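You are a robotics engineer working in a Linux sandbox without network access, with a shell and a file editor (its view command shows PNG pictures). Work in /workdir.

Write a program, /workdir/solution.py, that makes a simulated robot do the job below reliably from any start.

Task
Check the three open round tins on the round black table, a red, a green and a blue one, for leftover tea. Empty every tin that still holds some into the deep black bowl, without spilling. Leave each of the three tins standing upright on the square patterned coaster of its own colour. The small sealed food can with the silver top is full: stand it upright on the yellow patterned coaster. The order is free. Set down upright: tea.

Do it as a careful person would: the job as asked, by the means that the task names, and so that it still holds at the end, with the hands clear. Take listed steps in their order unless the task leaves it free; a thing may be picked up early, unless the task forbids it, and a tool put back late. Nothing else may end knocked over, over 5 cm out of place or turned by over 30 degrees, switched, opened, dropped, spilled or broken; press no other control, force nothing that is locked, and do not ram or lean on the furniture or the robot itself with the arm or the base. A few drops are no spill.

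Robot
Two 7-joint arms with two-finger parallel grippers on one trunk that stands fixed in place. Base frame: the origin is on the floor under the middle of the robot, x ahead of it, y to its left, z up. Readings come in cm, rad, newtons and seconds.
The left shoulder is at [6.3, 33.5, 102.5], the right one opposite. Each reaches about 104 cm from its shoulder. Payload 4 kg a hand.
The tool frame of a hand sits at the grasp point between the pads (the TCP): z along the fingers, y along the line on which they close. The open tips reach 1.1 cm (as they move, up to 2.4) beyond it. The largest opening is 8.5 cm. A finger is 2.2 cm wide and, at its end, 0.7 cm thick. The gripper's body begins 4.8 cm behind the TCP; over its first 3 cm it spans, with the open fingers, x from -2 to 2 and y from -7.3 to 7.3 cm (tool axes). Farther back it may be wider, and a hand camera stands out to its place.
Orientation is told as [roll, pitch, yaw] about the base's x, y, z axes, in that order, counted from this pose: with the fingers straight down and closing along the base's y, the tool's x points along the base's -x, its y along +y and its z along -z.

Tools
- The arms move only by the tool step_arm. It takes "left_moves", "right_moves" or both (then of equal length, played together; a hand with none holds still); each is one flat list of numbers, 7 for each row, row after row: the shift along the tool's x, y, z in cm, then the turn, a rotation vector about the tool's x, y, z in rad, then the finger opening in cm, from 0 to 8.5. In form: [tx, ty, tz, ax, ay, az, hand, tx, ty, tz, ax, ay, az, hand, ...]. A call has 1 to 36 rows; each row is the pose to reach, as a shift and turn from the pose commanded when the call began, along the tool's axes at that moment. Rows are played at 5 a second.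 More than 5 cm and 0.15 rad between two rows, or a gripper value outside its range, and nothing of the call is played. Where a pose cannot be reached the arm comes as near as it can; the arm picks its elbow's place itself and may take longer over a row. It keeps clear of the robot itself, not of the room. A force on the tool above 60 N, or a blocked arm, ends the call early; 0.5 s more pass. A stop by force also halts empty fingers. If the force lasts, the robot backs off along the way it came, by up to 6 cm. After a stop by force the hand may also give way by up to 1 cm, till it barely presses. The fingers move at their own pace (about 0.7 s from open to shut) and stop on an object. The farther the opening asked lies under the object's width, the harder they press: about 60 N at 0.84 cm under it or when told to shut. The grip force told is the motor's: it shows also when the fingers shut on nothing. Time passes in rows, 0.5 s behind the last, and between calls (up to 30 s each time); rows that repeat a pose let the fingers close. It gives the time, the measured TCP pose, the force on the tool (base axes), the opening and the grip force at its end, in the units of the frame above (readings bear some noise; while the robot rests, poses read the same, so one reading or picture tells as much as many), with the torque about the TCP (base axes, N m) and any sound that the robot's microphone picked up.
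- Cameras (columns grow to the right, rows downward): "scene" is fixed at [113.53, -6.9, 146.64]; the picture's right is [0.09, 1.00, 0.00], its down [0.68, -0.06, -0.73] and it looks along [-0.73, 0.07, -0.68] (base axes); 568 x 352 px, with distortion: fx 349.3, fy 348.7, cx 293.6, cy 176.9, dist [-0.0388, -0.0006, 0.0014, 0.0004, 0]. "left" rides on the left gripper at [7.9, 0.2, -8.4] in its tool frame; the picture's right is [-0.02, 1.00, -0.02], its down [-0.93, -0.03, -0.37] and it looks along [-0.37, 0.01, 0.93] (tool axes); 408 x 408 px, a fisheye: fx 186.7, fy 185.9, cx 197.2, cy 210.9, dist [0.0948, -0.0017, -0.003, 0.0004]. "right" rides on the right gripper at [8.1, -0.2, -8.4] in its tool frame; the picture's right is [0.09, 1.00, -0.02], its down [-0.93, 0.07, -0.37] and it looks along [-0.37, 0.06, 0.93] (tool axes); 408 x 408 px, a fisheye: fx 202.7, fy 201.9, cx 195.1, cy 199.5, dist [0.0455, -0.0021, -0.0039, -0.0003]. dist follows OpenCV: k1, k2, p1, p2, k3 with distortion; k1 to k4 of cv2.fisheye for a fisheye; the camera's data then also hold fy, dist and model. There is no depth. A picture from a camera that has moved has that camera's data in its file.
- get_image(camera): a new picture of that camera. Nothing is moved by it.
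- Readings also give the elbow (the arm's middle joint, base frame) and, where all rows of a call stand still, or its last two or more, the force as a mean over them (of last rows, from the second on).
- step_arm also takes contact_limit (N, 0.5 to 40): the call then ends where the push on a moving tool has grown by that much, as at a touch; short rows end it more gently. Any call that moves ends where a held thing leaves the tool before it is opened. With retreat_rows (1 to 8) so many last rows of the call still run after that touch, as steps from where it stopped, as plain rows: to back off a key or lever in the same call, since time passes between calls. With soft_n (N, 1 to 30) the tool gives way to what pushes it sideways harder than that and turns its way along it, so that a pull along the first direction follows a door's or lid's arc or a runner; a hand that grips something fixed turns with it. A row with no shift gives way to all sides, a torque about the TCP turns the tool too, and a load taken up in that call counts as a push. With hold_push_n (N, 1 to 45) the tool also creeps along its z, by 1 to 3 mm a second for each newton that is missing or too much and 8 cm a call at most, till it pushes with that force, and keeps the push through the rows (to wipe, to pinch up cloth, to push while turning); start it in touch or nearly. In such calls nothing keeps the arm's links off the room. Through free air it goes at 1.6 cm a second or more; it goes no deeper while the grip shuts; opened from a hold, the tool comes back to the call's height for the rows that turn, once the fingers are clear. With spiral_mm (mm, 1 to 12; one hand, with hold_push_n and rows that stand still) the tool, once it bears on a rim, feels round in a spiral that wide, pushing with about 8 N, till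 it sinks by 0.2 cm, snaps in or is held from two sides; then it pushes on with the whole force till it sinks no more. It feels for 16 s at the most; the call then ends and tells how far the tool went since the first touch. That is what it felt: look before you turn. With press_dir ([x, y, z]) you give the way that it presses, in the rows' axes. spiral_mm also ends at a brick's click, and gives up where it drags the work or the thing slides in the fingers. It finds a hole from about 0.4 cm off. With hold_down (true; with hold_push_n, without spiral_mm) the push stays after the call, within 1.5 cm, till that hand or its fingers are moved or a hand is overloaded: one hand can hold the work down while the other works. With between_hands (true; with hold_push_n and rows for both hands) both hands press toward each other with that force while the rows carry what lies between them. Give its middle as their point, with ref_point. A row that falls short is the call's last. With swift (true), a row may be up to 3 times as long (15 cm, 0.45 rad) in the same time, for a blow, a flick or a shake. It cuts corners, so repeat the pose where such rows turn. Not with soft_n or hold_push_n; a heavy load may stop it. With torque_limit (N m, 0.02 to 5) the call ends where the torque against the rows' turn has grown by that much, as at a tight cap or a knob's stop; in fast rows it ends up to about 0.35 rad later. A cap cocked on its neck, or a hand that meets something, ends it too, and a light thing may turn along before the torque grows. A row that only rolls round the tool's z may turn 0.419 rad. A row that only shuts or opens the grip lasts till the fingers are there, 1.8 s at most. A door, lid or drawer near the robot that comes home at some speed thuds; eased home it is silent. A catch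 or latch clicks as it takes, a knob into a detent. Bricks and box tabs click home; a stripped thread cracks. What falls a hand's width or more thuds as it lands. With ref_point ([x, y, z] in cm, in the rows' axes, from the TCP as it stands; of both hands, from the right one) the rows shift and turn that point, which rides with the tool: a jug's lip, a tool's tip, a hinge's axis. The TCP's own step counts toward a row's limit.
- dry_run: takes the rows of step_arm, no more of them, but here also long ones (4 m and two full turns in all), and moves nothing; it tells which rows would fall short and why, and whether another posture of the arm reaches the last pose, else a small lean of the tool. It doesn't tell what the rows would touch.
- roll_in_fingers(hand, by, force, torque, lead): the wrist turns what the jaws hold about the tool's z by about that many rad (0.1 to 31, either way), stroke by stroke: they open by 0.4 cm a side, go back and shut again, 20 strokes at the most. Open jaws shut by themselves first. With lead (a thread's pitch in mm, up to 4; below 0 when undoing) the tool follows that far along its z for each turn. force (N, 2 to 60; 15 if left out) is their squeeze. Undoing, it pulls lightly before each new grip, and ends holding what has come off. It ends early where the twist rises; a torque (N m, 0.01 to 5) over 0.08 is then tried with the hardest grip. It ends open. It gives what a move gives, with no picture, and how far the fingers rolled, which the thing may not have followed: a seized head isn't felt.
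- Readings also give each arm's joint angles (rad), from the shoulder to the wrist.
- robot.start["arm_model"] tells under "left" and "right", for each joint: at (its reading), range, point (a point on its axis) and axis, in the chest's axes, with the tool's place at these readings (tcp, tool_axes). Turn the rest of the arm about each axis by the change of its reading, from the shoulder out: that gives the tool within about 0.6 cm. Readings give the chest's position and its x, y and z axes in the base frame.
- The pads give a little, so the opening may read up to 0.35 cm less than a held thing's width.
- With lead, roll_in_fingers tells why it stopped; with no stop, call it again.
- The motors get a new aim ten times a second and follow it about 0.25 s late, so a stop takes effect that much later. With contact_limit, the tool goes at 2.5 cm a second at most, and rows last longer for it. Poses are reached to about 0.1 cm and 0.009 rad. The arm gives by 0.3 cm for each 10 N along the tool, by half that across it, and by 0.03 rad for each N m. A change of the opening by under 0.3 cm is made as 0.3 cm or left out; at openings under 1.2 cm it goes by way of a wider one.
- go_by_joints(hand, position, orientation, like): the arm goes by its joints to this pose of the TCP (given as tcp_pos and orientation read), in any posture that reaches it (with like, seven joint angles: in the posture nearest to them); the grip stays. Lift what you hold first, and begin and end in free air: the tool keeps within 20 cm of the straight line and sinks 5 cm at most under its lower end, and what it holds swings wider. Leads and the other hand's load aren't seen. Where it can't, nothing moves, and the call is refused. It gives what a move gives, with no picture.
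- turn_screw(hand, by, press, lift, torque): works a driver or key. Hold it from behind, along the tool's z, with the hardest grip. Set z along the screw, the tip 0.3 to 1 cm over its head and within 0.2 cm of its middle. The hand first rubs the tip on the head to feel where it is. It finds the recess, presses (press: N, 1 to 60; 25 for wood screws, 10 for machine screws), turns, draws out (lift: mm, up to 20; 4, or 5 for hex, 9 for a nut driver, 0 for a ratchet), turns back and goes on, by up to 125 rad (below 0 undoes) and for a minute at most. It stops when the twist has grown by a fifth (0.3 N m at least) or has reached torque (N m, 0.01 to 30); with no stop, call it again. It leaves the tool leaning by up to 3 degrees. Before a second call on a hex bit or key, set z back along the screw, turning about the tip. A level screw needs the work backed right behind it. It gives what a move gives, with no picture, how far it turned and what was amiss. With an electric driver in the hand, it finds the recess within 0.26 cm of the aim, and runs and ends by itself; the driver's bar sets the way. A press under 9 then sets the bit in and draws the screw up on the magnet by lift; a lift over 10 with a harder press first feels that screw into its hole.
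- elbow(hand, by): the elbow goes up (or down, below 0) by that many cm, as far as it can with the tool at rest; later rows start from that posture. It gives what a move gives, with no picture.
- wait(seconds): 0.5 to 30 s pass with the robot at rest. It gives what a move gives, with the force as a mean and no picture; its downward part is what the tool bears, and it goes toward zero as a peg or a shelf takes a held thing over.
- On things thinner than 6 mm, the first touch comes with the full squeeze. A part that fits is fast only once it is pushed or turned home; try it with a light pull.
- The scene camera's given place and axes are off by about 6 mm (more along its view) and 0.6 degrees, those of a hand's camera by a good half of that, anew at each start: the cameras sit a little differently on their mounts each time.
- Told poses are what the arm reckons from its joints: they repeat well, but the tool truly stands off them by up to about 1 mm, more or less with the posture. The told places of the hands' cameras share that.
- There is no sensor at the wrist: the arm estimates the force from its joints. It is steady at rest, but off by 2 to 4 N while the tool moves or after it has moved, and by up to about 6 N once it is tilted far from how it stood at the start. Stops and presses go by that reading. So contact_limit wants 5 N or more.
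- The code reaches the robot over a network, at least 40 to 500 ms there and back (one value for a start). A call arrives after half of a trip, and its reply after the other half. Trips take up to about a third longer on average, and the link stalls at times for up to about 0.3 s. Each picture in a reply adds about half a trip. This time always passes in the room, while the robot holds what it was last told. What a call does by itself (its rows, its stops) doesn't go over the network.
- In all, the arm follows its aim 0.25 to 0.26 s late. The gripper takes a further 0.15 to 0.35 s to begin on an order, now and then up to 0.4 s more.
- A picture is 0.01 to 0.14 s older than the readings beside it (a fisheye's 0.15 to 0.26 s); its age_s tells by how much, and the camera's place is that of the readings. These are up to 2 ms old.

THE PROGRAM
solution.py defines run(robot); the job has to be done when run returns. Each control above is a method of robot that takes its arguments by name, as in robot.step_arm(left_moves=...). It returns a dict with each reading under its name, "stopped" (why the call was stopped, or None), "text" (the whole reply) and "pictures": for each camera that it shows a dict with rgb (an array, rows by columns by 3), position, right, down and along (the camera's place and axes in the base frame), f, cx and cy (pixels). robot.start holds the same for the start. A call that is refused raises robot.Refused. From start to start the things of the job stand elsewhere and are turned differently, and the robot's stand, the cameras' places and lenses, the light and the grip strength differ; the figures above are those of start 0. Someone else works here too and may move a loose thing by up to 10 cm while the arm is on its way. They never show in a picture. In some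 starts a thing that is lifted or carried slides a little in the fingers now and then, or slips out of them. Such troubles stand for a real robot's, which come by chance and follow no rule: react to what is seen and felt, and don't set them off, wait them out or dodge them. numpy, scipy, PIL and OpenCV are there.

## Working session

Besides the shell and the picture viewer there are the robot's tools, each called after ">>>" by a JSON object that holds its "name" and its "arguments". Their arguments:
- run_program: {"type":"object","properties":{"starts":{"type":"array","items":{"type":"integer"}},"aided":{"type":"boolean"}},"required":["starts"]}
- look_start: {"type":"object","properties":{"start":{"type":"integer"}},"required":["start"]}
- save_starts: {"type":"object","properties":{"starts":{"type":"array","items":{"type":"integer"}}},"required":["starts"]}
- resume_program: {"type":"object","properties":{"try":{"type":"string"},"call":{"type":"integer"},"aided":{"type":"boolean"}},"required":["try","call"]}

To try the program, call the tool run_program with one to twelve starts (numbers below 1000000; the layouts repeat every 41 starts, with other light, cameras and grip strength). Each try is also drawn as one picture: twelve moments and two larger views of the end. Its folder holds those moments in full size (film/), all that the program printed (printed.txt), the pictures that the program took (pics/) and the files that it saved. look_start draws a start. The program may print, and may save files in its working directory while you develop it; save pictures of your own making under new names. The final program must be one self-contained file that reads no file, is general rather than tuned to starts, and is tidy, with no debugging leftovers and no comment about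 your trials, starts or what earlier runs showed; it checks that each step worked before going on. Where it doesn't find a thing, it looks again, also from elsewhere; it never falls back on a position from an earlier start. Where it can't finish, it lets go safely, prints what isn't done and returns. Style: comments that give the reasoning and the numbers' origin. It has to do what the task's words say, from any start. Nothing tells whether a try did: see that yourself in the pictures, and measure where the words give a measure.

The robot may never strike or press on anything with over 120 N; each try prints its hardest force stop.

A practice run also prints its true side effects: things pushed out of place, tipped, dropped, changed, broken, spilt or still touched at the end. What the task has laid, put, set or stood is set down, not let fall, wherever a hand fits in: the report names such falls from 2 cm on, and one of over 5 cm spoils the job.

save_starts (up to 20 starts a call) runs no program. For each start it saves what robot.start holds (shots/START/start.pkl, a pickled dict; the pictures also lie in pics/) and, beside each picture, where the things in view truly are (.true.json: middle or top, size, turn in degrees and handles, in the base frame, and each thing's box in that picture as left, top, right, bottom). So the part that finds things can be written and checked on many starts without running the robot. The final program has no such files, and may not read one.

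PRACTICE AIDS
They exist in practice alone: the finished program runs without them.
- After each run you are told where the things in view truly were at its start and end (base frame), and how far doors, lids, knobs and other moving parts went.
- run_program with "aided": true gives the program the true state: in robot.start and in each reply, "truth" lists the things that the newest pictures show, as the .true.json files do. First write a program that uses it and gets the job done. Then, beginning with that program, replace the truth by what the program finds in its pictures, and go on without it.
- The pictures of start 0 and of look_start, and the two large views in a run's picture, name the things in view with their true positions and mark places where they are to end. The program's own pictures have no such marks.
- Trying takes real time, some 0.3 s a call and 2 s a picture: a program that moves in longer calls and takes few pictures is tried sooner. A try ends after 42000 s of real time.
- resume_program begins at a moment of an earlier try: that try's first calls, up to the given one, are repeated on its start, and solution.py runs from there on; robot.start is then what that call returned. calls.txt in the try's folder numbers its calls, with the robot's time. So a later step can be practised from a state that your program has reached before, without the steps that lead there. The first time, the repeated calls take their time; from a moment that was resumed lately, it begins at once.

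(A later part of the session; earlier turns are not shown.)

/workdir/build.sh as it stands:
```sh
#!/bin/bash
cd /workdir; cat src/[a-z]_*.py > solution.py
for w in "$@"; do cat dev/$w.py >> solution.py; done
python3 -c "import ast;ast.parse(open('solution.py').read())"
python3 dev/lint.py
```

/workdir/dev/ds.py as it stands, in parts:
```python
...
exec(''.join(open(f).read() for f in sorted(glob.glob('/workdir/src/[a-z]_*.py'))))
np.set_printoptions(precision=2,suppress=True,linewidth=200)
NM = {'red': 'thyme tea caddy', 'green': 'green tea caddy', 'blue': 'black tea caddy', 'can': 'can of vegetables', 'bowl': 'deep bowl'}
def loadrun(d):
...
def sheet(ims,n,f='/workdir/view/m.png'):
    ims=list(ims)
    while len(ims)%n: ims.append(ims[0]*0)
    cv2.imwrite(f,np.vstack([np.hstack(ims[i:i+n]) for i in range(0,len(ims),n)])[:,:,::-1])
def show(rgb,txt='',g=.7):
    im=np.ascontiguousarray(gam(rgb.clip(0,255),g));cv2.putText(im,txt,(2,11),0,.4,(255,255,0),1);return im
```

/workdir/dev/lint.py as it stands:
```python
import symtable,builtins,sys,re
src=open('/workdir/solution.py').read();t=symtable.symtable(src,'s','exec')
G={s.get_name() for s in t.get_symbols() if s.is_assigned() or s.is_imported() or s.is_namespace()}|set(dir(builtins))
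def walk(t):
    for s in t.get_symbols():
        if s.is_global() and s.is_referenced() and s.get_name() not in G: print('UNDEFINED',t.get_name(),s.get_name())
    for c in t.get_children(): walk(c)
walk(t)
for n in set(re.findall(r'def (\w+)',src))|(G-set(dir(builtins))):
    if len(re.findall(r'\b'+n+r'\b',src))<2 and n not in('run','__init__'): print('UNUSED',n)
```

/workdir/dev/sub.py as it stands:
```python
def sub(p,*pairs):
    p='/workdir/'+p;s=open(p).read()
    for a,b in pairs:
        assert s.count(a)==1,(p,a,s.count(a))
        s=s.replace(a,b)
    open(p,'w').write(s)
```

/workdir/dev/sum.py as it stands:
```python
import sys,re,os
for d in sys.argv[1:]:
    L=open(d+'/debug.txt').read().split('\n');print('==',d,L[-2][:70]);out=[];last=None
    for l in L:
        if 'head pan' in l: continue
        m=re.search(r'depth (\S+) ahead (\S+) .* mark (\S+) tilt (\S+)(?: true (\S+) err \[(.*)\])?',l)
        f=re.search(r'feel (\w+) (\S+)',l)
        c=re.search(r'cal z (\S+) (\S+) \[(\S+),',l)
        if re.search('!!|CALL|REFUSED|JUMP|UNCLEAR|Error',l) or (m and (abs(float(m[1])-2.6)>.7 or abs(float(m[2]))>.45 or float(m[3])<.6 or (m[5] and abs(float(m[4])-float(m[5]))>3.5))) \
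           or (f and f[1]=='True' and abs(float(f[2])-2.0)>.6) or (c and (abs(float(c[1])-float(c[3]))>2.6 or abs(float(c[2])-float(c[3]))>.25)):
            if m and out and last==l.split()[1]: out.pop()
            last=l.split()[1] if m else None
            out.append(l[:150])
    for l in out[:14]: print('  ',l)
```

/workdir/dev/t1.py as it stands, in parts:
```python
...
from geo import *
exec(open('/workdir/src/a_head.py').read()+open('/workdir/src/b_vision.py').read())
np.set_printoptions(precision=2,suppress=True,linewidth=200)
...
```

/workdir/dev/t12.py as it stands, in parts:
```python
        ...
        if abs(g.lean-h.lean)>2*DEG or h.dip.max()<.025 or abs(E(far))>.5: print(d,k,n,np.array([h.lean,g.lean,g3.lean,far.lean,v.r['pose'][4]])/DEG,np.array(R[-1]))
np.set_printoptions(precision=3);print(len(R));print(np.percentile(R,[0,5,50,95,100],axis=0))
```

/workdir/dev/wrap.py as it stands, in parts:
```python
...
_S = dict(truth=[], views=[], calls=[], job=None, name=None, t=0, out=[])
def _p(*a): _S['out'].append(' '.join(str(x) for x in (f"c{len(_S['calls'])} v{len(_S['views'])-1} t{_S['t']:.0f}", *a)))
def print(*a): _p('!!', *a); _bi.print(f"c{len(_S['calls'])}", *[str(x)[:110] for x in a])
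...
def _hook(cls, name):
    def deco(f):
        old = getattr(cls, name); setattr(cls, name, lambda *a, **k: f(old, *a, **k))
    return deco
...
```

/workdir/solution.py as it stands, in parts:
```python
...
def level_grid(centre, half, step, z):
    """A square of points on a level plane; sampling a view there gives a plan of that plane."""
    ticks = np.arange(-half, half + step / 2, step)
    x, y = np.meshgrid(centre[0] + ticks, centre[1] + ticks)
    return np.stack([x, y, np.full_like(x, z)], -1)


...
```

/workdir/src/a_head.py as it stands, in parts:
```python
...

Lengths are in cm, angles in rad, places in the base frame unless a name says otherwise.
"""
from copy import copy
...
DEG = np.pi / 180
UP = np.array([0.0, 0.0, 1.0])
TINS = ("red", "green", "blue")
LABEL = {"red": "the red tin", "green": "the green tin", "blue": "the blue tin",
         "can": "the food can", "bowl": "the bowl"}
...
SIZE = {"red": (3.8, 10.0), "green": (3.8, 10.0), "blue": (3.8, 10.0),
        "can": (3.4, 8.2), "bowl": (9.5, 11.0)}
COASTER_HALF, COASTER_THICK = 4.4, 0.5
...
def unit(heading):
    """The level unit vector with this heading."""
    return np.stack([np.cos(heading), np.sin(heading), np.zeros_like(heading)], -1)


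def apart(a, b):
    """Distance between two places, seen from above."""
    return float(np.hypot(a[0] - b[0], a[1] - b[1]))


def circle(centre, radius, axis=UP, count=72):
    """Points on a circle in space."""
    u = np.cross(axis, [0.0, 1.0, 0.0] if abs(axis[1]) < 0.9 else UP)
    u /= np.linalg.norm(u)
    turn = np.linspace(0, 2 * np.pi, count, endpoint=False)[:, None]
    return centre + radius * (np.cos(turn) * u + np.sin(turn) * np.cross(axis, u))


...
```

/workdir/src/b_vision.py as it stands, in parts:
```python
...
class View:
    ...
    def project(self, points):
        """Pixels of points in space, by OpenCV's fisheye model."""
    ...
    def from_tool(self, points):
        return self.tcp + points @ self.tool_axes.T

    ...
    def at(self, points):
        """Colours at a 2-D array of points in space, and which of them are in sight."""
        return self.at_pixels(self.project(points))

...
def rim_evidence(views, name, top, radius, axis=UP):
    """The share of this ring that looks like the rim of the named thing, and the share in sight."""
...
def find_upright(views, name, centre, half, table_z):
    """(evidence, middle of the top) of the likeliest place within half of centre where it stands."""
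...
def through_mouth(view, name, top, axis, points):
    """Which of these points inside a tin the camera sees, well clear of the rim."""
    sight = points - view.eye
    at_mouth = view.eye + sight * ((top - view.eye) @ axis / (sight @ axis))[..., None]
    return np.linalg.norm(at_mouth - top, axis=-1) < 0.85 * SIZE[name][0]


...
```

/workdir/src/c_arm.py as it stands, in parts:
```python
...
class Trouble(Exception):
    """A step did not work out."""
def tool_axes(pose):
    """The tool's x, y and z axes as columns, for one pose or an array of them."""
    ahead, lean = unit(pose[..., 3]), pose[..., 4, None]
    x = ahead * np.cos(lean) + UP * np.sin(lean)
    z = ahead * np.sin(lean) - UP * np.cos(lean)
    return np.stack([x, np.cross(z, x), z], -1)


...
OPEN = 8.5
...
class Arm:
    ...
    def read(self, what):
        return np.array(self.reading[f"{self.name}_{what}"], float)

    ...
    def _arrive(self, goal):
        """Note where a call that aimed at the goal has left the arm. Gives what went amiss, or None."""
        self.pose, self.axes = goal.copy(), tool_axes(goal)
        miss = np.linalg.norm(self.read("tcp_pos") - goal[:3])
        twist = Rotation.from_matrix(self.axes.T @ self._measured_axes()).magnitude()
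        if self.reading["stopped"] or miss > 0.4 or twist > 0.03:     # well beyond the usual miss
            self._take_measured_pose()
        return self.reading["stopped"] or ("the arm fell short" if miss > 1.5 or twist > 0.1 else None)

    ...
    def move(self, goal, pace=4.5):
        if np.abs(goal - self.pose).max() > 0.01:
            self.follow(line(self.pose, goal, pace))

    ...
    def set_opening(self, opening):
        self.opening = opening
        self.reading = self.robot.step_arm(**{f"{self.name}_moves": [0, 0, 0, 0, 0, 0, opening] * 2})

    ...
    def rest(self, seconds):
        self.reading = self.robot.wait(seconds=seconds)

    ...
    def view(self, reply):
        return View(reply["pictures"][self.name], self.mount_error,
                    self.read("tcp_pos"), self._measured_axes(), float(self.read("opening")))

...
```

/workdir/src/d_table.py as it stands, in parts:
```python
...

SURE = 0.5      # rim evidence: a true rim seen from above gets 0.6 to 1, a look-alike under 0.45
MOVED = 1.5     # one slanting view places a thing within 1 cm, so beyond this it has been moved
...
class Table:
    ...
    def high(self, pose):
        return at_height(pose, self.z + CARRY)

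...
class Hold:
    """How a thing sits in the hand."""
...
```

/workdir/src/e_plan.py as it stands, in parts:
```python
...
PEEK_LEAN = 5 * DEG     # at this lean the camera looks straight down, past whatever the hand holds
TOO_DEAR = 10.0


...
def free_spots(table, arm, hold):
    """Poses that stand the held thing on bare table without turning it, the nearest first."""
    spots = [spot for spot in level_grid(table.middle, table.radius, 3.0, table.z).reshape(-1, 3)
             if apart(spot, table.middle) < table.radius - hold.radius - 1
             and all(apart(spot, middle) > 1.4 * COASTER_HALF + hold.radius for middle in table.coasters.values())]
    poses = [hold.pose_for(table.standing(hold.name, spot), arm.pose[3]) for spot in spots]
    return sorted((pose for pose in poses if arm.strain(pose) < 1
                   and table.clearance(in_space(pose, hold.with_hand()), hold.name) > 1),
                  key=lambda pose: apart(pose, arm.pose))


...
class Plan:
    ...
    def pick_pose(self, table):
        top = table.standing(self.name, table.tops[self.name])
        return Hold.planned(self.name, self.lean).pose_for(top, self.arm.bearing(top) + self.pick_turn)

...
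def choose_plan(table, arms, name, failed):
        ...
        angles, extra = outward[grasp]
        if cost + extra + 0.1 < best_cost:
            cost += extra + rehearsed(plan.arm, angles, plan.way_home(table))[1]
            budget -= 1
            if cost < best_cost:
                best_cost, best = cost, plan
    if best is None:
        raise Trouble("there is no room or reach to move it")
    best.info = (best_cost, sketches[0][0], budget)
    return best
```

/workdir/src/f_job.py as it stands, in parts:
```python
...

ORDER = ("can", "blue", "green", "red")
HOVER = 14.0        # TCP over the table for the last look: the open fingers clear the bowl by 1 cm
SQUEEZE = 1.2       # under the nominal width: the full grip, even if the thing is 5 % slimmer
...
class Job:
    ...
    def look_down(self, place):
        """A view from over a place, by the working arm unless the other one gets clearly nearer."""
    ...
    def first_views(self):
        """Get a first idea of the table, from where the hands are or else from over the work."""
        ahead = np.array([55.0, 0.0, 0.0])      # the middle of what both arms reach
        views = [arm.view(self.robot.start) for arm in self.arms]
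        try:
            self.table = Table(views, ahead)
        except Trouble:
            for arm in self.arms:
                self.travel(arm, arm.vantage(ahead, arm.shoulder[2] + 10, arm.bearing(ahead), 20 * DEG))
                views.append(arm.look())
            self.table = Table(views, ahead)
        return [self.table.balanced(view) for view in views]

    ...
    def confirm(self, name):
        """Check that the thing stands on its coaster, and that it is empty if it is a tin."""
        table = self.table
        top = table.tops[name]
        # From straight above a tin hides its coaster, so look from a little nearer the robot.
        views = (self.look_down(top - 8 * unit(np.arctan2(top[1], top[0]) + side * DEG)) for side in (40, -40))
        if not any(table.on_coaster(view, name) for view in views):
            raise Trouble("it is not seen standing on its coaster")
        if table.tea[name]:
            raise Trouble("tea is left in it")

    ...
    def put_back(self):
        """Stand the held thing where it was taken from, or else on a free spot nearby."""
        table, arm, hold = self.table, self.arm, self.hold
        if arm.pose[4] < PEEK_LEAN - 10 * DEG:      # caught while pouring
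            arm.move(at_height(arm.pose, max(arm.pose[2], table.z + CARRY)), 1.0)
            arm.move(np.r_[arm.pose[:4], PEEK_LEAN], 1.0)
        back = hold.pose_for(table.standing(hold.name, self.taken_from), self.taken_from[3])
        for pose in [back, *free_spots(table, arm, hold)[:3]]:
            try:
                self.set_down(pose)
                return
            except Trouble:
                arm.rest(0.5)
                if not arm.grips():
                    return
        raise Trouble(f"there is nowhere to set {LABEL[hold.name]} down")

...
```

```bash
cd /workdir; grep PLAN runs/018_start60/debug.txt; python3 dev/sum.py runs/019_*
```

```text
c49 v16 t100 PLAN can False left [20. 60. 40.]
c81 v21 t144 PLAN blue False left [25. 40. 10.]
c113 v26 t187 PLAN green True left [35. 60. 60.]
c163 v33 t271 PLAN red True right [35. 50. 40.]
== runs/019_start57 c235 v43 t422 left elbow max rel 39.8 views 44
   c56 v16 t120 CALL step_arm ['stopped in row 7 (left hand): the held thing left the tool; the commanded pose is now the measured one']
   c56 v16 t120 !! Trouble with the food can: stopped in row 7 (left hand): the held thing left the tool; the commanded pose is now the measured one
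   c215 v40 t390 hold red  depth 1.88 ahead 0.02 y 0.03 lean 25.5 mark 1 tilt 9.4 true 10 err [ 0.05 -0.15 -0.28]
== runs/019_start86 c213 v40 t356 left elbow max rel 29.8 views 41
== runs/019_start89 c209 v39 t359 left elbow max rel 38.4 views 40
== runs/019_start90 c209 v39 t364 left elbow max rel 37.8 views 40
== runs/019_start91 c216 v41 t430 left elbow max rel 38.8 views 42
== runs/019_start92 c211 v39 t387 left elbow max rel 43.6 views 40
== runs/019_start93 c212 v40 t400 left elbow max rel 37.6 views 41
== runs/019_start94 c209 v39 t348 left elbow max rel 37.1 views 40
== runs/019_start95 c211 v40 t393 left elbow max rel 39.1 views 41
   c207 v39 t384 see red [ 4.14  0.7  -0.36] jump 4.2 JUMP False
   c210 v40 t388 see red [ 0.07 -0.19 -0.14] jump 4.2 JUMP False
== runs/019_start96 c211 v40 t360 left elbow max rel 36.1 views 41
== runs/019_start97 c245 v46 t503 left elbow max rel 32.4 views 47
   c55 v16 t131 CALL step_arm ['heard: thud', 'stopped in row 12 (right hand): the held thing left the tool; the commanded pose is now the measured one']
   c55 v16 t131 !! Trouble with the food can: stopped in row 12 (right hand): the held thing left the tool; the commanded pose is now the measured one
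   c63 v18 t145 see can [-0.07  0.01  0.37] jump 2.3 JUMP False
   c109 v26 t230 see blue [ 0.11 -0.04  0.13] jump 8.6 JUMP False
== runs/019_start98 c220 v41 t375 left elbow max rel 34.4 views 42
   c82 v21 t154 see blue [-0.02 -0.08  0.21] jump 7.1 JUMP False
```

```bash
cd /workdir/dev && cat > s5.py <<'EOF'
from ds import *
tb,vs,L=loadrun('../runs/019_start95');v=vs[39]
ev,top=find_upright([v],'red',v.top['red'],14,tb.z);print(ev,top,v.top['red'],v.eye,rim_evidence([v],'red',top,3.75),rim_evidence([v],'red',v.top['red'],3.75))
im=cv2.resize(show(v.rgb*(.6+.4*v.free[...,None])),None,fx=2,fy=2)
for p in v.project(circle(top,3.75)): cv2.circle(im,(int(p[0]*2+1),int(p[1]*2+1)),1,(0,255,255),-1)
tb,vs,L=loadrun('../runs/019_start97')
sheet([im,cv2.resize(show(vs[18].rgb),None,fx=2,fy=2)],2)
print([(c[2]['right_tcp_pos'],c[2]['time_s']) for c in L['calls'][51:56] if 'right_tcp_pos' in c[2]],tb.z)
EOF
python3 s5.py
```

```text
0.3613866666666667 [41.91 -8.05 81.61] [37.9 -8.6 82. ] [ 56.07  -4.95 102.96] (np.float64(0.2637594513803411), np.float64(0.6527777777777778)) (np.float64(0.2777777777777778), np.float64(0.16666666666666666))
[([42.71, 19.34, 77.42], 125.8), ([42.71, 19.33, 77.43], 127.6), ([42.66, 19.33, 94.39], 131.4), ([42.65, 19.33, 94.38], 132.9)] 71.80849650526179
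```

View /workdir/view/m.png

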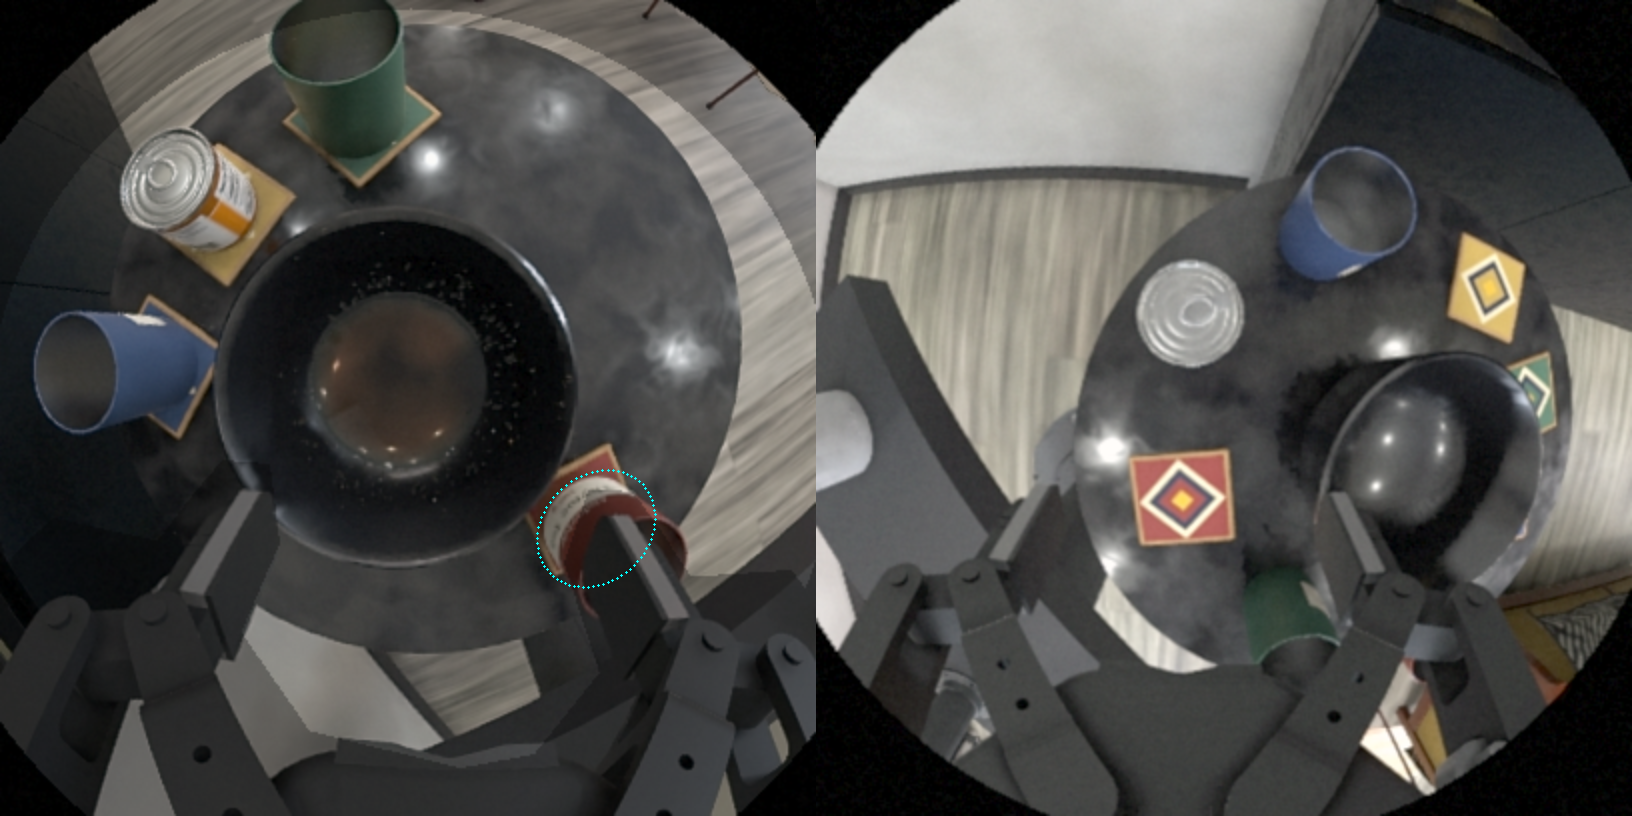

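```bash
cd /workdir && cat > dev/fault.py <<'EOF'


# ---- fault injection
_F = set()
def _case(job):
    x = [t for t in job.robot.start['truth'] if t['name'] == 'deep bowl'][0]['centre'][0]
    return {53: 'A', 60: 'B', 63: 'C', 51: 'D'}[round(x)]      # layouts 0, 1, 2, 3
def _once(job, case, key):
    if _case(job) == case and key not in _F:
        _F.add(key); _p('!! FAULT', key); return True
@_hook(Job, 'pick_up')
def _(old, self, plan):
    t = self.table; h = plan.pick_pose(t)[3]
    if plan.name == 'can' and _once(self, 'A', 'can aside'): t.tops['can'] = t.tops['can'] + 2.5 * unit(h + 90 * DEG)
    if plan.name == 'red' and _once(self, 'A', 'red aside'): t.tops['red'] = t.tops['red'] + 2.5 * unit(h - 90 * DEG)
    if plan.name == 'blue' and _once(self, 'D', 'blue ahead'): t.tops['blue'] = t.tops['blue'] + 1.4 * unit(h)
    if plan.name == 'red' and _once(self, 'D', 'red on rim'): t.tops['red'] = t.tops['red'] + 0.8 * unit(h - 90 * DEG)
    old(self, plan)
    if plan.name == 'green' and _once(self, 'A', 'bowl'): t.tops['bowl'] = t.tops['bowl'] + [6, -6, 0]
    if plan.name == 'blue' and _once(self, 'A', 'coaster'): t.coasters['blue'] = t.coasters['blue'] + [-6, 7, 0]
@_hook(Job, 'set_down')
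def _(old, self, pose):
    if self.hold.name == 'can' and _once(self, 'B', 'topple'):
        a = self.arm; p = self.taken_from.copy(); p[2] += 8
        a.move(self.table.high(p)); p[4] -= 55 * DEG; a.move(self.table.high(p)); a.move(p); o = a.opening
        a.set_opening(OPEN); a.set_opening(o); raise Trouble('the held thing left the tool')
    old(self, pose)
@_hook(Arm, 'rest')
def _(old, self, s):
    old(self, s); job = _S['job']
    if s == 2.0 and _once(job, 'C', 'drop in pour'):
        o = self.opening; self.set_opening(OPEN); self.set_opening(o); raise Trouble('the held thing left the tool')
    if s == 2.0 and _once(job, 'D', 'stop in pour'): raise Trouble('blocked')
EOF
./build.sh wrap fault
```

```text
UNUSED __getattr__
```

>>> {"name": "run_program", "arguments": {"starts": [123,124,125,126], "aided": true}}

```text
start 123: the program ran to its end; ended at 515 s after 260 calls; force stops 0; side effects: none; picture: runs/020_start123/film.png
truly, at the start (base frame, cm): thyme tea caddy middle [61.8, -17.9, 77.6], turned 89.0 degrees; deep bowl middle [53.1, 1.4, 78.1], turned -137.0 degrees; carpet-pattern coaster middle [65.9, 16.0, 72.8], turned 111.0 degrees; green tea caddy middle [47.8, -17.6, 77.6], turned 89.0 degrees; carpet-pattern coaster middle [72.7, -7.8, 72.8], turned 107.0 degrees; black tea caddy middle [47.4, 17.4, 77.6], turned 89.0 degrees; carpet-pattern coaster middle [73.4, 5.4, 72.8], turned 92.0 degrees; can of vegetables middle [38.1, 5.6, 76.7], turned 42.0 degrees; carpet-pattern coaster middle [37.1, -7.6, 72.8], turned 92.0 degrees
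truly, at the end (base frame, cm): thyme tea caddy middle [65.9, 16.2, 78.1], turned -165.0 degrees; deep bowl middle [53.1, 1.4, 78.1], turned -137.0 degrees; carpet-pattern coaster middle [65.8, 16.0, 72.8], turned 111.0 degrees; green tea caddy middle [72.6, -7.6, 78.1], turned 98.0 degrees; carpet-pattern coaster middle [72.7, -7.7, 72.8], turned 107.0 degrees; black tea caddy middle [73.4, 5.4, 78.1], turned 148.0 degrees; carpet-pattern coaster middle [73.3, 5.4, 72.8], turned 93.0 degrees; can of vegetables middle [37.1, -7.5, 77.2], turned 41.0 degrees; carpet-pattern coaster middle [37.1, -7.5, 72.8], turned 92.0 degrees
truly, parts that move: sink cupboard left door turns from 0 (shut) to 100 (open) degrees: 0 at the start, 0 to 0 on the way, 0 at the end
c53 Trouble with the food can: the hand met something on its way down
c197 Trouble with the red tin: the hand met something on its way down

start 124: the program ran to its end; ended at 702 s after 493 calls; force stops 0; side effects: vegetable can tipped; vegetable can was dropped, not set down; picture: runs/020_start124/film.png
truly, at the start (base frame, cm): thyme tea caddy middle [66.3, -19.7, 77.6], turned 91.0 degrees; deep bowl middle [59.6, -2.9, 78.1], turned -5.0 degrees; carpet-pattern coaster middle [40.9, -9.8, 72.9], turned -86.0 degrees; green tea caddy middle [52.3, -19.8, 77.6], turned 91.0 degrees; carpet-pattern coaster middle [77.0, -9.9, 72.9], turned -95.0 degrees; black tea caddy middle [50.9, 15.2, 77.6], turned 91.0 degrees; carpet-pattern coaster middle [76.9, 3.6, 72.9], turned -84.0 degrees; can of vegetables middle [39.6, 4.3, 76.7], turned -11.0 degrees; carpet-pattern coaster middle [68.9, 13.9, 72.9], turned 64.0 degrees
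truly, at the end (base frame, cm): thyme tea caddy middle [41.1, -9.9, 78.1], turned 6.0 degrees; deep bowl middle [59.5, -2.9, 78.1], turned -5.0 degrees; carpet-pattern coaster middle [40.9, -9.8, 72.9], turned -86.0 degrees; green tea caddy middle [77.0, -9.7, 78.1], turned 79.0 degrees; carpet-pattern coaster middle [77.0, -9.9, 72.9], turned -95.0 degrees; black tea caddy middle [77.0, 3.8, 78.1], turned 129.0 degrees; carpet-pattern coaster middle [76.9, 3.6, 72.9], turned -84.0 degrees; can of vegetables middle [41.2, 4.5, 76.0], turned -73.0 degrees; carpet-pattern coaster middle [68.9, 13.9, 72.9], turned 64.0 degrees
truly, parts that move: sink cupboard left door turns from 0 (shut) to 100 (open) degrees: 0 at the start, 0 to 0 on the way, 0 at the end
c70 Trouble with the food can: the held thing left the tool
c104 Trouble with the food can: the food can is nowhere to be seen standing
c122 Trouble with the blue tin: stopped in row 8 (left hand): the held thing left the tool; the commanded pose is n
c228 Trouble with the red tin: stopped in row 6 (right hand): the held thing left the tool; the commanded pose is n
c321 Trouble with the food can: the food can is nowhere to be seen standing
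c352 Trouble with the food can: the food can is nowhere to be seen standing
c389 Trouble with the food can: the food can is nowhere to be seen standing
c420 Trouble with the food can: the food can is nowhere to be seen standing
c454 Trouble with the food can: the food can is nowhere to be seen standing
c485 Trouble with the food can: the food can is nowhere to be seen standing
c493 Not done: the food can is not on the yellow coaster

start 125: the program ran to its end; ended at 754 s after 443 calls; force stops 0; side effects: caddy5 tipped; caddy5 was dropped, not set down; picture: runs/020_start125/film.png
truly, at the start (base frame, cm): thyme tea caddy middle [66.7, -13.7, 77.8], turned 85.0 degrees; deep bowl middle [62.6, 5.0, 78.3], turned -36.0 degrees; carpet-pattern coaster middle [79.3, 7.9, 73.1], turned -76.0 degrees; green tea caddy middle [52.8, -12.5, 77.8], turned 85.0 degrees; carpet-pattern coaster middle [78.7, -4.2, 73.1], turned -94.0 degrees; black tea caddy middle [54.6, 22.4, 77.8], turned 85.0 degrees; carpet-pattern coaster middle [42.2, -1.8, 73.1], turned 78.0 degrees; can of vegetables middle [43.0, 11.1, 76.9], turned -170.0 degrees; carpet-pattern coaster middle [72.5, 19.5, 73.1], turned 101.0 degrees
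truly, at the end (base frame, cm): thyme tea caddy middle [79.4, 7.7, 78.3], turned 124.0 degrees; deep bowl middle [62.6, 5.0, 78.3], turned -36.0 degrees; carpet-pattern coaster middle [79.3, 7.9, 73.1], turned -76.0 degrees; green tea caddy middle [62.5, 4.5, 78.3], turned 171.0 degrees; carpet-pattern coaster middle [78.7, -4.2, 73.1], turned -94.0 degrees; black tea caddy middle [42.4, -1.8, 78.3], turned 68.0 degrees; carpet-pattern coaster middle [42.2, -1.8, 73.1], turned 78.0 degrees; can of vegetables middle [72.6, 19.8, 77.4], turned -160.0 degrees; carpet-pattern coaster middle [72.5, 19.5, 73.1], turned 101.0 degrees
truly, parts that move: sink cupboard left door turns from 0 (shut) to 100 (open) degrees: 0 at the start, 0 to 0 on the way, 0 at the end
c138 Trouble with the green tin: the held thing left the tool
c170 Trouble with the green tin: the green tin is nowhere to be seen standing
c259 Trouble with the green tin: the green tin is nowhere to be seen standing
c290 Trouble with the green tin: the green tin is nowhere to be seen standing
c330 Trouble with the green tin: the green tin is nowhere to be seen standing
c361 Trouble with the green tin: the green tin is nowhere to be seen standing
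c401 Trouble with the green tin: the green tin is nowhere to be seen standing
c432 Trouble with the green tin: the green tin is nowhere to be seen standing
c443 Not done: the green tin is not on the green coaster, and may still hold tea

start 126: the program ran to its end; ended at 536 s after 330 calls; force stops 0; side effects: none; picture: runs/020_start126/film.png
truly, at the start (base frame, cm): thyme tea caddy middle [58.2, -11.5, 78.0], turned 93.0 degrees; deep bowl middle [50.8, 8.0, 78.5], turned 157.0 degrees; carpet-pattern coaster middle [68.4, 11.9, 73.2], turned -84.0 degrees; green tea caddy middle [44.2, -12.3, 78.0], turned 93.0 degrees; carpet-pattern coaster middle [59.1, 22.2, 73.2], turned -92.0 degrees; black tea caddy middle [41.2, 22.6, 78.0], turned 93.0 degrees; carpet-pattern coaster middle [68.4, -1.2, 73.2], turned 109.0 degrees; can of vegetables middle [32.9, 10.6, 77.1], turned -28.0 degrees; carpet-pattern coaster middle [32.7, -3.2, 73.2], turned -83.0 degrees
truly, at the end (base frame, cm): thyme tea caddy middle [68.4, 11.9, 78.4], turned 23.0 degrees; deep bowl middle [50.8, 8.0, 78.5], turned 157.0 degrees; carpet-pattern coaster middle [68.4, 11.9, 73.2], turned -84.0 degrees; green tea caddy middle [59.2, 22.2, 78.4], turned -79.0 degrees; carpet-pattern coaster middle [59.1, 22.2, 73.2], turned -92.0 degrees; black tea caddy middle [68.6, -1.3, 78.4], turned 159.0 degrees; carpet-pattern coaster middle [68.4, -1.2, 73.2], turned 109.0 degrees; can of vegetables middle [32.6, -3.3, 77.5], turned -39.0 degrees; carpet-pattern coaster middle [32.7, -3.2, 73.2], turned -83.0 degrees
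truly, parts that move: sink cupboard left door turns from 0 (shut) to 100 (open) degrees: 0 at the start, 0 to 0 on the way, 0 at the end
c55 Trouble with the food can: stopped in row 8 (right hand): the held thing left the tool; the commanded pose is 
c113 Trouble with the blue tin: stopped in row 6 (right hand): the held thing left the tool; the commanded pose is 
c185 Trouble with the green tin: blocked
c264 Trouble with the red tin: the hand met something on its way down
```

```bash
cd /workdir; python3 dev/sum.py runs/020_start123 runs/020_start126; grep -h "jump" runs/020_start124/debug.txt | grep -v "jump 0" | head
```

```text
== runs/020_start123 c260 v48 t514 left elbow max rel 36.3 views 49
   c49 v16 t116 !! FAULT can aside
   c53 v16 t122 feel True 3.98 [1.5 2.  0.5]
   c53 v16 t122 !! Trouble with the food can: the hand met something on its way down
   c62 v18 t137 see can [-0.03  0.03  0.3 ] jump 2.4 JUMP False
   c113 v26 t232 !! FAULT coaster
   c146 v31 t290 !! FAULT bowl
   c152 v32 t299 see bowl [-0.38 -0.14  0.08] jump 8.8 JUMP None
   c193 v38 t386 !! FAULT red aside
   c197 v38 t393 !! Trouble with the red tin: the hand met something on its way down
   c206 v40 t408 see red [-0.16  0.14  0.05] jump 2.7 JUMP True
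== runs/020_start126 c330 v58 t536 left elbow max rel 31.3 views 59
   c55 v16 t107 CALL step_arm ['stopped in row 8 (right hand): the held thing left the tool; the commanded pose is now the measured one']
   c55 v16 t107 !! Trouble with the food can: stopped in row 8 (right hand): the held thing left the tool; the commanded pose is now the measured one
   c106 v25 t185 !! FAULT blue ahead
   c113 v25 t193 CALL step_arm ['stopped in row 6 (right hand): the held thing left the tool; the commanded pose is now the measured one']
   c113 v25 t193 !! Trouble with the blue tin: stopped in row 6 (right hand): the held thing left the tool; the commanded pose is now the measured one
   c185 v36 t302 !! FAULT stop in pour
   c185 v36 t302 !! Trouble with the green tin: blocked
   c260 v47 t427 !! FAULT red on rim
   c264 v47 t431 feel True 3.95 [ 0.7 -0.5  1.8]
   c264 v47 t431 !! Trouble with the red tin: the hand met something on its way down
```

```bash
cd /workdir/dev && cat > t17.py <<'EOF'
from ds import *
def warm(view,name,top,axis=UP):
    radius, height = SIZE[name]
    floor = np.array([circle(top - height * axis, k * radius, axis, 24) for k in np.linspace(0.15, 0.75, 5)])
    rgb, seen = view.at(floor)
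    seen &= through_mouth(view, name, top, axis, floor)
    if seen.mean() < 0.4: return None
    red, green, blue = rgb[seen].T
    return np.median((red - (green + blue) / 2) / ((red + green + blue) / 3 + 10))
from collections import defaultdict
R=defaultdict(list);first=True
for d in sorted(sum([glob.glob('../runs/'+a+'_*') for a in sys.argv[1:]],[])):
    tb,vs,L=loadrun(d);poured=set()
    for i,v in enumerate(vs):
        if first and 'red' in v.T: print(v.T['red']);first=False
        h=v.r['hold'];st=v.r['stack'][1]
        if st=='pour': poured.add(h['name'])
        for n in TINS:
            if n not in v.T or i<2: continue
            if h and h['name']==n:
                if st not in('pour','pick_up'): continue
                H=Hold(**h);w=warm(v,n,v.from_tool(H.top),v.tool_axes@H.axis);k='held'
            else:
                if h: continue
                w=warm(v,n,v.top[n]);k='stand'
            if w is not None: R[n,k,n in poured].append(w)
for k in sorted(R): print(k,len(R[k]),np.percentile(R[k],[0,5,50,95,100]).round(3))
EOF
sed -i 's/precision=2/precision=3/' ds.py; python3 t17.py 011 012 013 018 019; sed -i 's/precision=3/precision=2/' ds.py
```

```text
{'name': 'thyme tea caddy', 'centre': [61.8, -17.9, 77.6], 'size': [7.6, 7.6, 10.0], 'yaw': 89.0, 'tilt': 0, 'foot_top_z': [72.6, 82.6]}
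('blue', 'held', False) 31 [-0.012 -0.01   0.003  0.025  0.029]
('blue', 'stand', False) 181 [-0.031 -0.012  0.003  0.021  0.03 ]
('green', 'held', False) 39 [-0.006  0.198  0.33   0.406  0.412]
('green', 'held', True) 39 [-0.02  -0.013 -0.002  0.006  0.01 ]
('green', 'stand', False) 158 [-0.016  0.284  0.361  0.438  0.491]
('green', 'stand', True) 55 [-0.041 -0.017  0.     0.016  0.028]
('red', 'held', False) 38 [0.244 0.256 0.334 0.392 0.432]
('red', 'held', True) 38 [-0.02  -0.01   0.001  0.01   0.013]
('red', 'stand', False) 181 [0.266 0.307 0.378 0.463 0.526]
('red', 'stand', True) 48 [-0.027 -0.015  0.005  0.027  0.03 ]
```

```bash
cd /workdir && python3 - <<'EOF'
exec(open('dev/sub.py').read())
sub('src/e_plan.py',('''    best.info = (best_cost, sketches[0][0], budget)
''',''),
('''    spots = [spot for spot in level_grid(table.middle, table.radius, 3.0, table.z).reshape(-1, 3)
             if apart(spot, table.middle) < table.radius - hold.radius - 1
             and all(apart(spot, middle) > 1.4 * COASTER_HALF + hold.radius for middle in table.coasters.values())]
''','''    off_coaster = np.sqrt(2) * COASTER_HALF + hold.radius
    spots = [spot for spot in level_grid(table.middle, table.radius, 3.0, table.z).reshape(-1, 3)
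             if apart(spot, table.middle) < table.radius - hold.radius - 1
             and all(apart(spot, middle) > off_coaster for middle in table.coasters.values())]
'''),
('TOO_DEAR = 10.0\n','TOO_DEAR = 10.0         # the cost from which a plan is ruled out\n'))
sub('src/a_head.py',('''
Lengths are in cm''','''
Both hand cameras first survey the table and are calibrated on the coasters' patterns. Then, one
thing at a time, a hand looks again from just above it, grips it near the top, tips it over the bowl
if it holds tea, sets it on its coaster by feel, and checks the result in a new picture. A step that
fails leaves the hand empty, and the thing is looked for and handled afresh.

Lengths are in cm'''))
sub('src/d_table.py',('# rim evidence: a true rim seen from above gets 0.6 to 1, a look-alike under 0.45','# a thing counts as seen if over half of the ring in sight looks like its rim'))
sub('src/c_arm.py',('# well beyond the usual miss','# 3 to 4 times the arm\'s accuracy'))
sub('src/f_job.py',
('''            except Trouble:
                arm.rest(0.5)''','''            except (Trouble, self.robot.Refused):
                arm.rest(0.5)'''),
('''raise Trouble(f"there is nowhere to set {LABEL[hold.name]} down")''','''raise Trouble(f"there is nowhere to set {LABEL[hold.name]} down, so it is kept rather than dropped")'''),
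('''ORDER = ("can", "blue", "green", "red")
''','''ORDER = ("can", "blue", "green", "red")     # any will do; what is blocked waits for the next round
'''))
EOF
./build.sh; awk 'length>110{print FILENAME":"FNR": "length}' solution.py; wc -l solution.py; grep -n -i "start\b\|trial\|run \|debug\|truth\|open(" solution.py | grep -v "^.*def \|robot.start" | head -20; sed -n '/^class Hold/,/^# ---.*planning/p' solution.py | sed -n 38,90p; sed -n '/def pour/,/def set_down/p' solution.py
```

```text
solution.py:1172: 111
1385 solution.py
292:        # The angle by which the edges in each patch run off the ring's own direction.
311:    """The parameters, within about spread of start, with which ring_of lies on a rim in the views."""
312:    p = start = np.array(start, float)
320:            # The pull toward the start is split into small parts, which the robust loss leaves whole.
321:            return np.concatenate([*off, np.repeat((p - start) / spread / 4, 16)])
434:    change = goal - start
437:    return start + np.outer(np.cumsum(steps) / steps.sum(), change)
769:        start = np.r_[self.z, np.ravel([self.coasters.get(c, self.middle)[:2] for c in HUE]), 0 * spread]
770:        p = least_squares(misses, start, loss="soft_l1", x_scale="jac").x
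877:LOOK_TILT = 20 * DEG    # a tin would have to be within 1.4 cm of full to run over at this tilt
967:        start = table.high(self.pick_pose(table))
969:            return start[None]
972:        return np.vstack([line(start, tipping[0]), tipping])
    def as_seen(self, view, empty):
        """This hold of a tin, as the view shows it. Its turn in the fingers shows only if it is empty."""
        hold = self._slid(view)
        if empty:
            turned = hold._turned(view)._slid(view)._turned(view)       # each measure builds on the other
            # A tipped tin's weight pulls its foot down, toward less lean; the measure is good to a degree.
            if turned.lean < self.lean - 1.2 * DEG:
                return turned
        return hold

    def _slid(self, view):
        """This hold, shifted to where the view shows the painted rim round the bare inside."""
        outward, top = self._arc(-125, 125), self.top       # the palm hides the rest of the rim
        for box, step in ((((-2.0, 2.0), (-0.5, 0.5), (-4.3, 0.9)), 0.12), (((-0.12, 0.12),) * 3, 0.03)):
            tops = top + box_points(box, step) @ [self.ahead, [0, 1, 0], self.axis]
            rim, inside = (view.at(view.from_tool(tops[:, None] + radius * outward))[0]
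                           for radius in (self.radius, self.radius - 0.25))
            marks = np.tanh((paint_share(rim, self.name) - paint_share(inside, self.name)) / 0.1).mean(1)
            top = tops[marks.argmax()]
        return replace(self, top=top) if marks.max() > 0.5 else self

    def _turned(self, view):
        """This hold, turned to where the view shows the dark crease round the tin's floor."""
        holds = [replace(self, lean=self.lean + turn) for turn in np.arange(-30, 10, 0.5) * DEG]
        creases = view.from_tool(np.array([hold.top - (SIZE[self.name][1] - 0.25) * hold.axis
                                           + (self.radius - 0.25) * hold._arc(130, 230) for hold in holds]))
        light = np.log(view.at(creases)[0].mean(-1) + 5)
        dip = gaussian_filter1d(light, 6, axis=0) - gaussian_filter1d(light, 1.5, axis=0)
        dip *= through_mouth(view, self.name, view.from_tool(self.top), view.tool_axes @ self.axis, creases)
        dip = np.percentile(dip, 30, axis=1)        # unlike a shadow, the crease runs along the whole arc
        dip[:10] = dip[-10:] = 0                    # the filter is lopsided at the ends
        return holds[dip.argmax()] if dip.max() > 0.035 else self


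# ------------------------------------------------------------------------------- planning
    def pour(self, plan):
        """Tip the held tin over the bowl until its floor is seen bare."""
        table, arm = self.table, self.arm
        for turn, end in ((plan.pick_turn, POUR_TILT), (plan.put_turn, POUR_TILT + 10 * DEG)):
            self.bring_over_bowl(turn)
            self.check_hold()
            # At 10 degrees a second or less the tea doesn't slosh, and its stream stays thin.
            tilts = np.r_[np.arange(LOOK_TILT, FLOW_TILT, 2 * DEG), np.linspace(FLOW_TILT, end, 26)]
            poses = self.tipping(turn, tilts)
            arm.move(poses[0], 1.0)
            arm.follow(poses)
            arm.rest(2.0)
            # The way back leaves more room, in case the tin has slid meanwhile.
            tilts = np.r_[np.arange(end, FLOW_TILT, -5 * DEG), np.linspace(FLOW_TILT, 0, 36)]
            arm.follow(self.tipping(plan.put_turn, tilts, np.interp(tilts, [FLOW_TILT, end], [4.0, 2.0])))
            view, lean = table.balanced(arm.look()), self.hold.lean
            self.hold = self.hold.as_seen(view, empty=True)
            # The last film of tea is too pale to be seen, so the tilt that the tin truly had counts too.
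            if end - (lean - self.hold.lean) > DRAIN_TILT:
                table.drained[plan.name] += 1
                self.see_held(view)
                if not table.tea[plan.name]:
                    return
        raise Trouble("tea is left in it")

    def set_down(self, pose):
```

```bash
cd /workdir && python3 - <<'EOF'
exec(open('dev/sub.py').read())
sub('src/d_table.py',
('''        for box, step in ((((-2.0, 2.0), (-0.5, 0.5), (-4.3, 0.9)), 0.12), (((-0.12, 0.12),) * 3, 0.03)):
''','''        between_pads = ((-2.0, 2.0), (-0.5, 0.5), (-4.3, 0.9))      # ahead, across, up: beyond, it is lost
        for box, step in ((between_pads, 0.12), (((-0.12, 0.12),) * 3, 0.03)):      # a wall's width, then finer
'''),
('''        return holds[dip.argmax()] if dip.max() > 0.035 else self
''','''        return holds[dip.argmax()] if dip.max() > 0.035 else self       # grain makes dips of 3 %
'''))
sub('src/d_table.py',("0.03)):      # a wall's width, then finer","0.03)):  # a wall's width, then finer"))
sub('src/f_job.py',
('''        views = (self.look_down(top - 8 * unit(np.arctan2(top[1], top[0]) + side * DEG)) for side in (40, -40))
''','''        away = np.arctan2(top[1], top[0])
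        views = (self.look_down(top - 8 * unit(away + side * DEG)) for side in (40, -40))
'''))
EOF
./build.sh; awk 'length>110{print FILENAME":"FNR": "length}' solution.py; tail -15 solution.py; md5sum solution.py
```

```text
                break
        self.travel(self.arm, self.arm.parking)


def run(robot):
    job = Job(robot)
    try:
        job.work()
    except (Trouble, robot.Refused) as trouble:
        print(f"Giving up: {trouble}")
    for name in ORDER:
        if name not in job.done:
            full = name in TINS and (job.table is None or job.table.tea.get(name, True))
            print(f"Not done: {LABEL[name]} is not on the {COASTER_OF[name]} coaster"
                  + (", and may still hold tea" if full else ""))
4ff59ff5573d93e23d3bf1f6e44628b5  solution.py
```

>>> {"name": "run_program", "arguments": {"starts": [20]}}

```text
start 20: the program ran to its end; ended at 406 s after 221 calls; force stops 0; side effects: none; picture: runs/021_start20/film.png
truly, at the start (base frame, cm): thyme tea caddy middle [61.9, -10.1, 76.7], turned 92.0 degrees; deep bowl middle [51.8, 7.4, 77.2], turned -117.0 degrees; carpet-pattern coaster middle [72.3, 0.2, 71.9], turned -67.0 degrees; green tea caddy middle [47.9, -10.6, 76.7], turned 92.0 degrees; carpet-pattern coaster middle [36.3, -1.0, 71.9], turned 59.0 degrees; black tea caddy middle [45.8, 24.4, 76.7], turned 92.0 degrees; carpet-pattern coaster middle [63.6, 24.4, 71.9], turned 88.0 degrees; can of vegetables middle [35.4, 12.4, 75.8], turned -176.0 degrees; carpet-pattern coaster middle [71.9, 12.9, 71.9], turned -90.0 degrees
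truly, at the end (base frame, cm): thyme tea caddy middle [72.4, 0.3, 77.2], turned 86.0 degrees; deep bowl middle [51.8, 7.4, 77.2], turned -117.0 degrees; carpet-pattern coaster middle [72.2, 0.1, 71.9], turned -67.0 degrees; green tea caddy middle [36.4, -1.0, 77.2], turned 10.0 degrees; carpet-pattern coaster middle [36.3, -1.0, 71.9], turned 59.0 degrees; black tea caddy middle [63.6, 24.3, 77.2], turned 129.0 degrees; carpet-pattern coaster middle [63.6, 24.3, 71.9], turned 88.0 degrees; can of vegetables middle [71.9, 12.9, 76.3], turned -138.0 degrees; carpet-pattern coaster middle [72.0, 13.0, 71.9], turned -90.0 degrees
truly, parts that move: sink cupboard left door turns from 0 (shut) to 100 (open) degrees: 0 at the start, 0 to 0 on the way, 0 at the end
```

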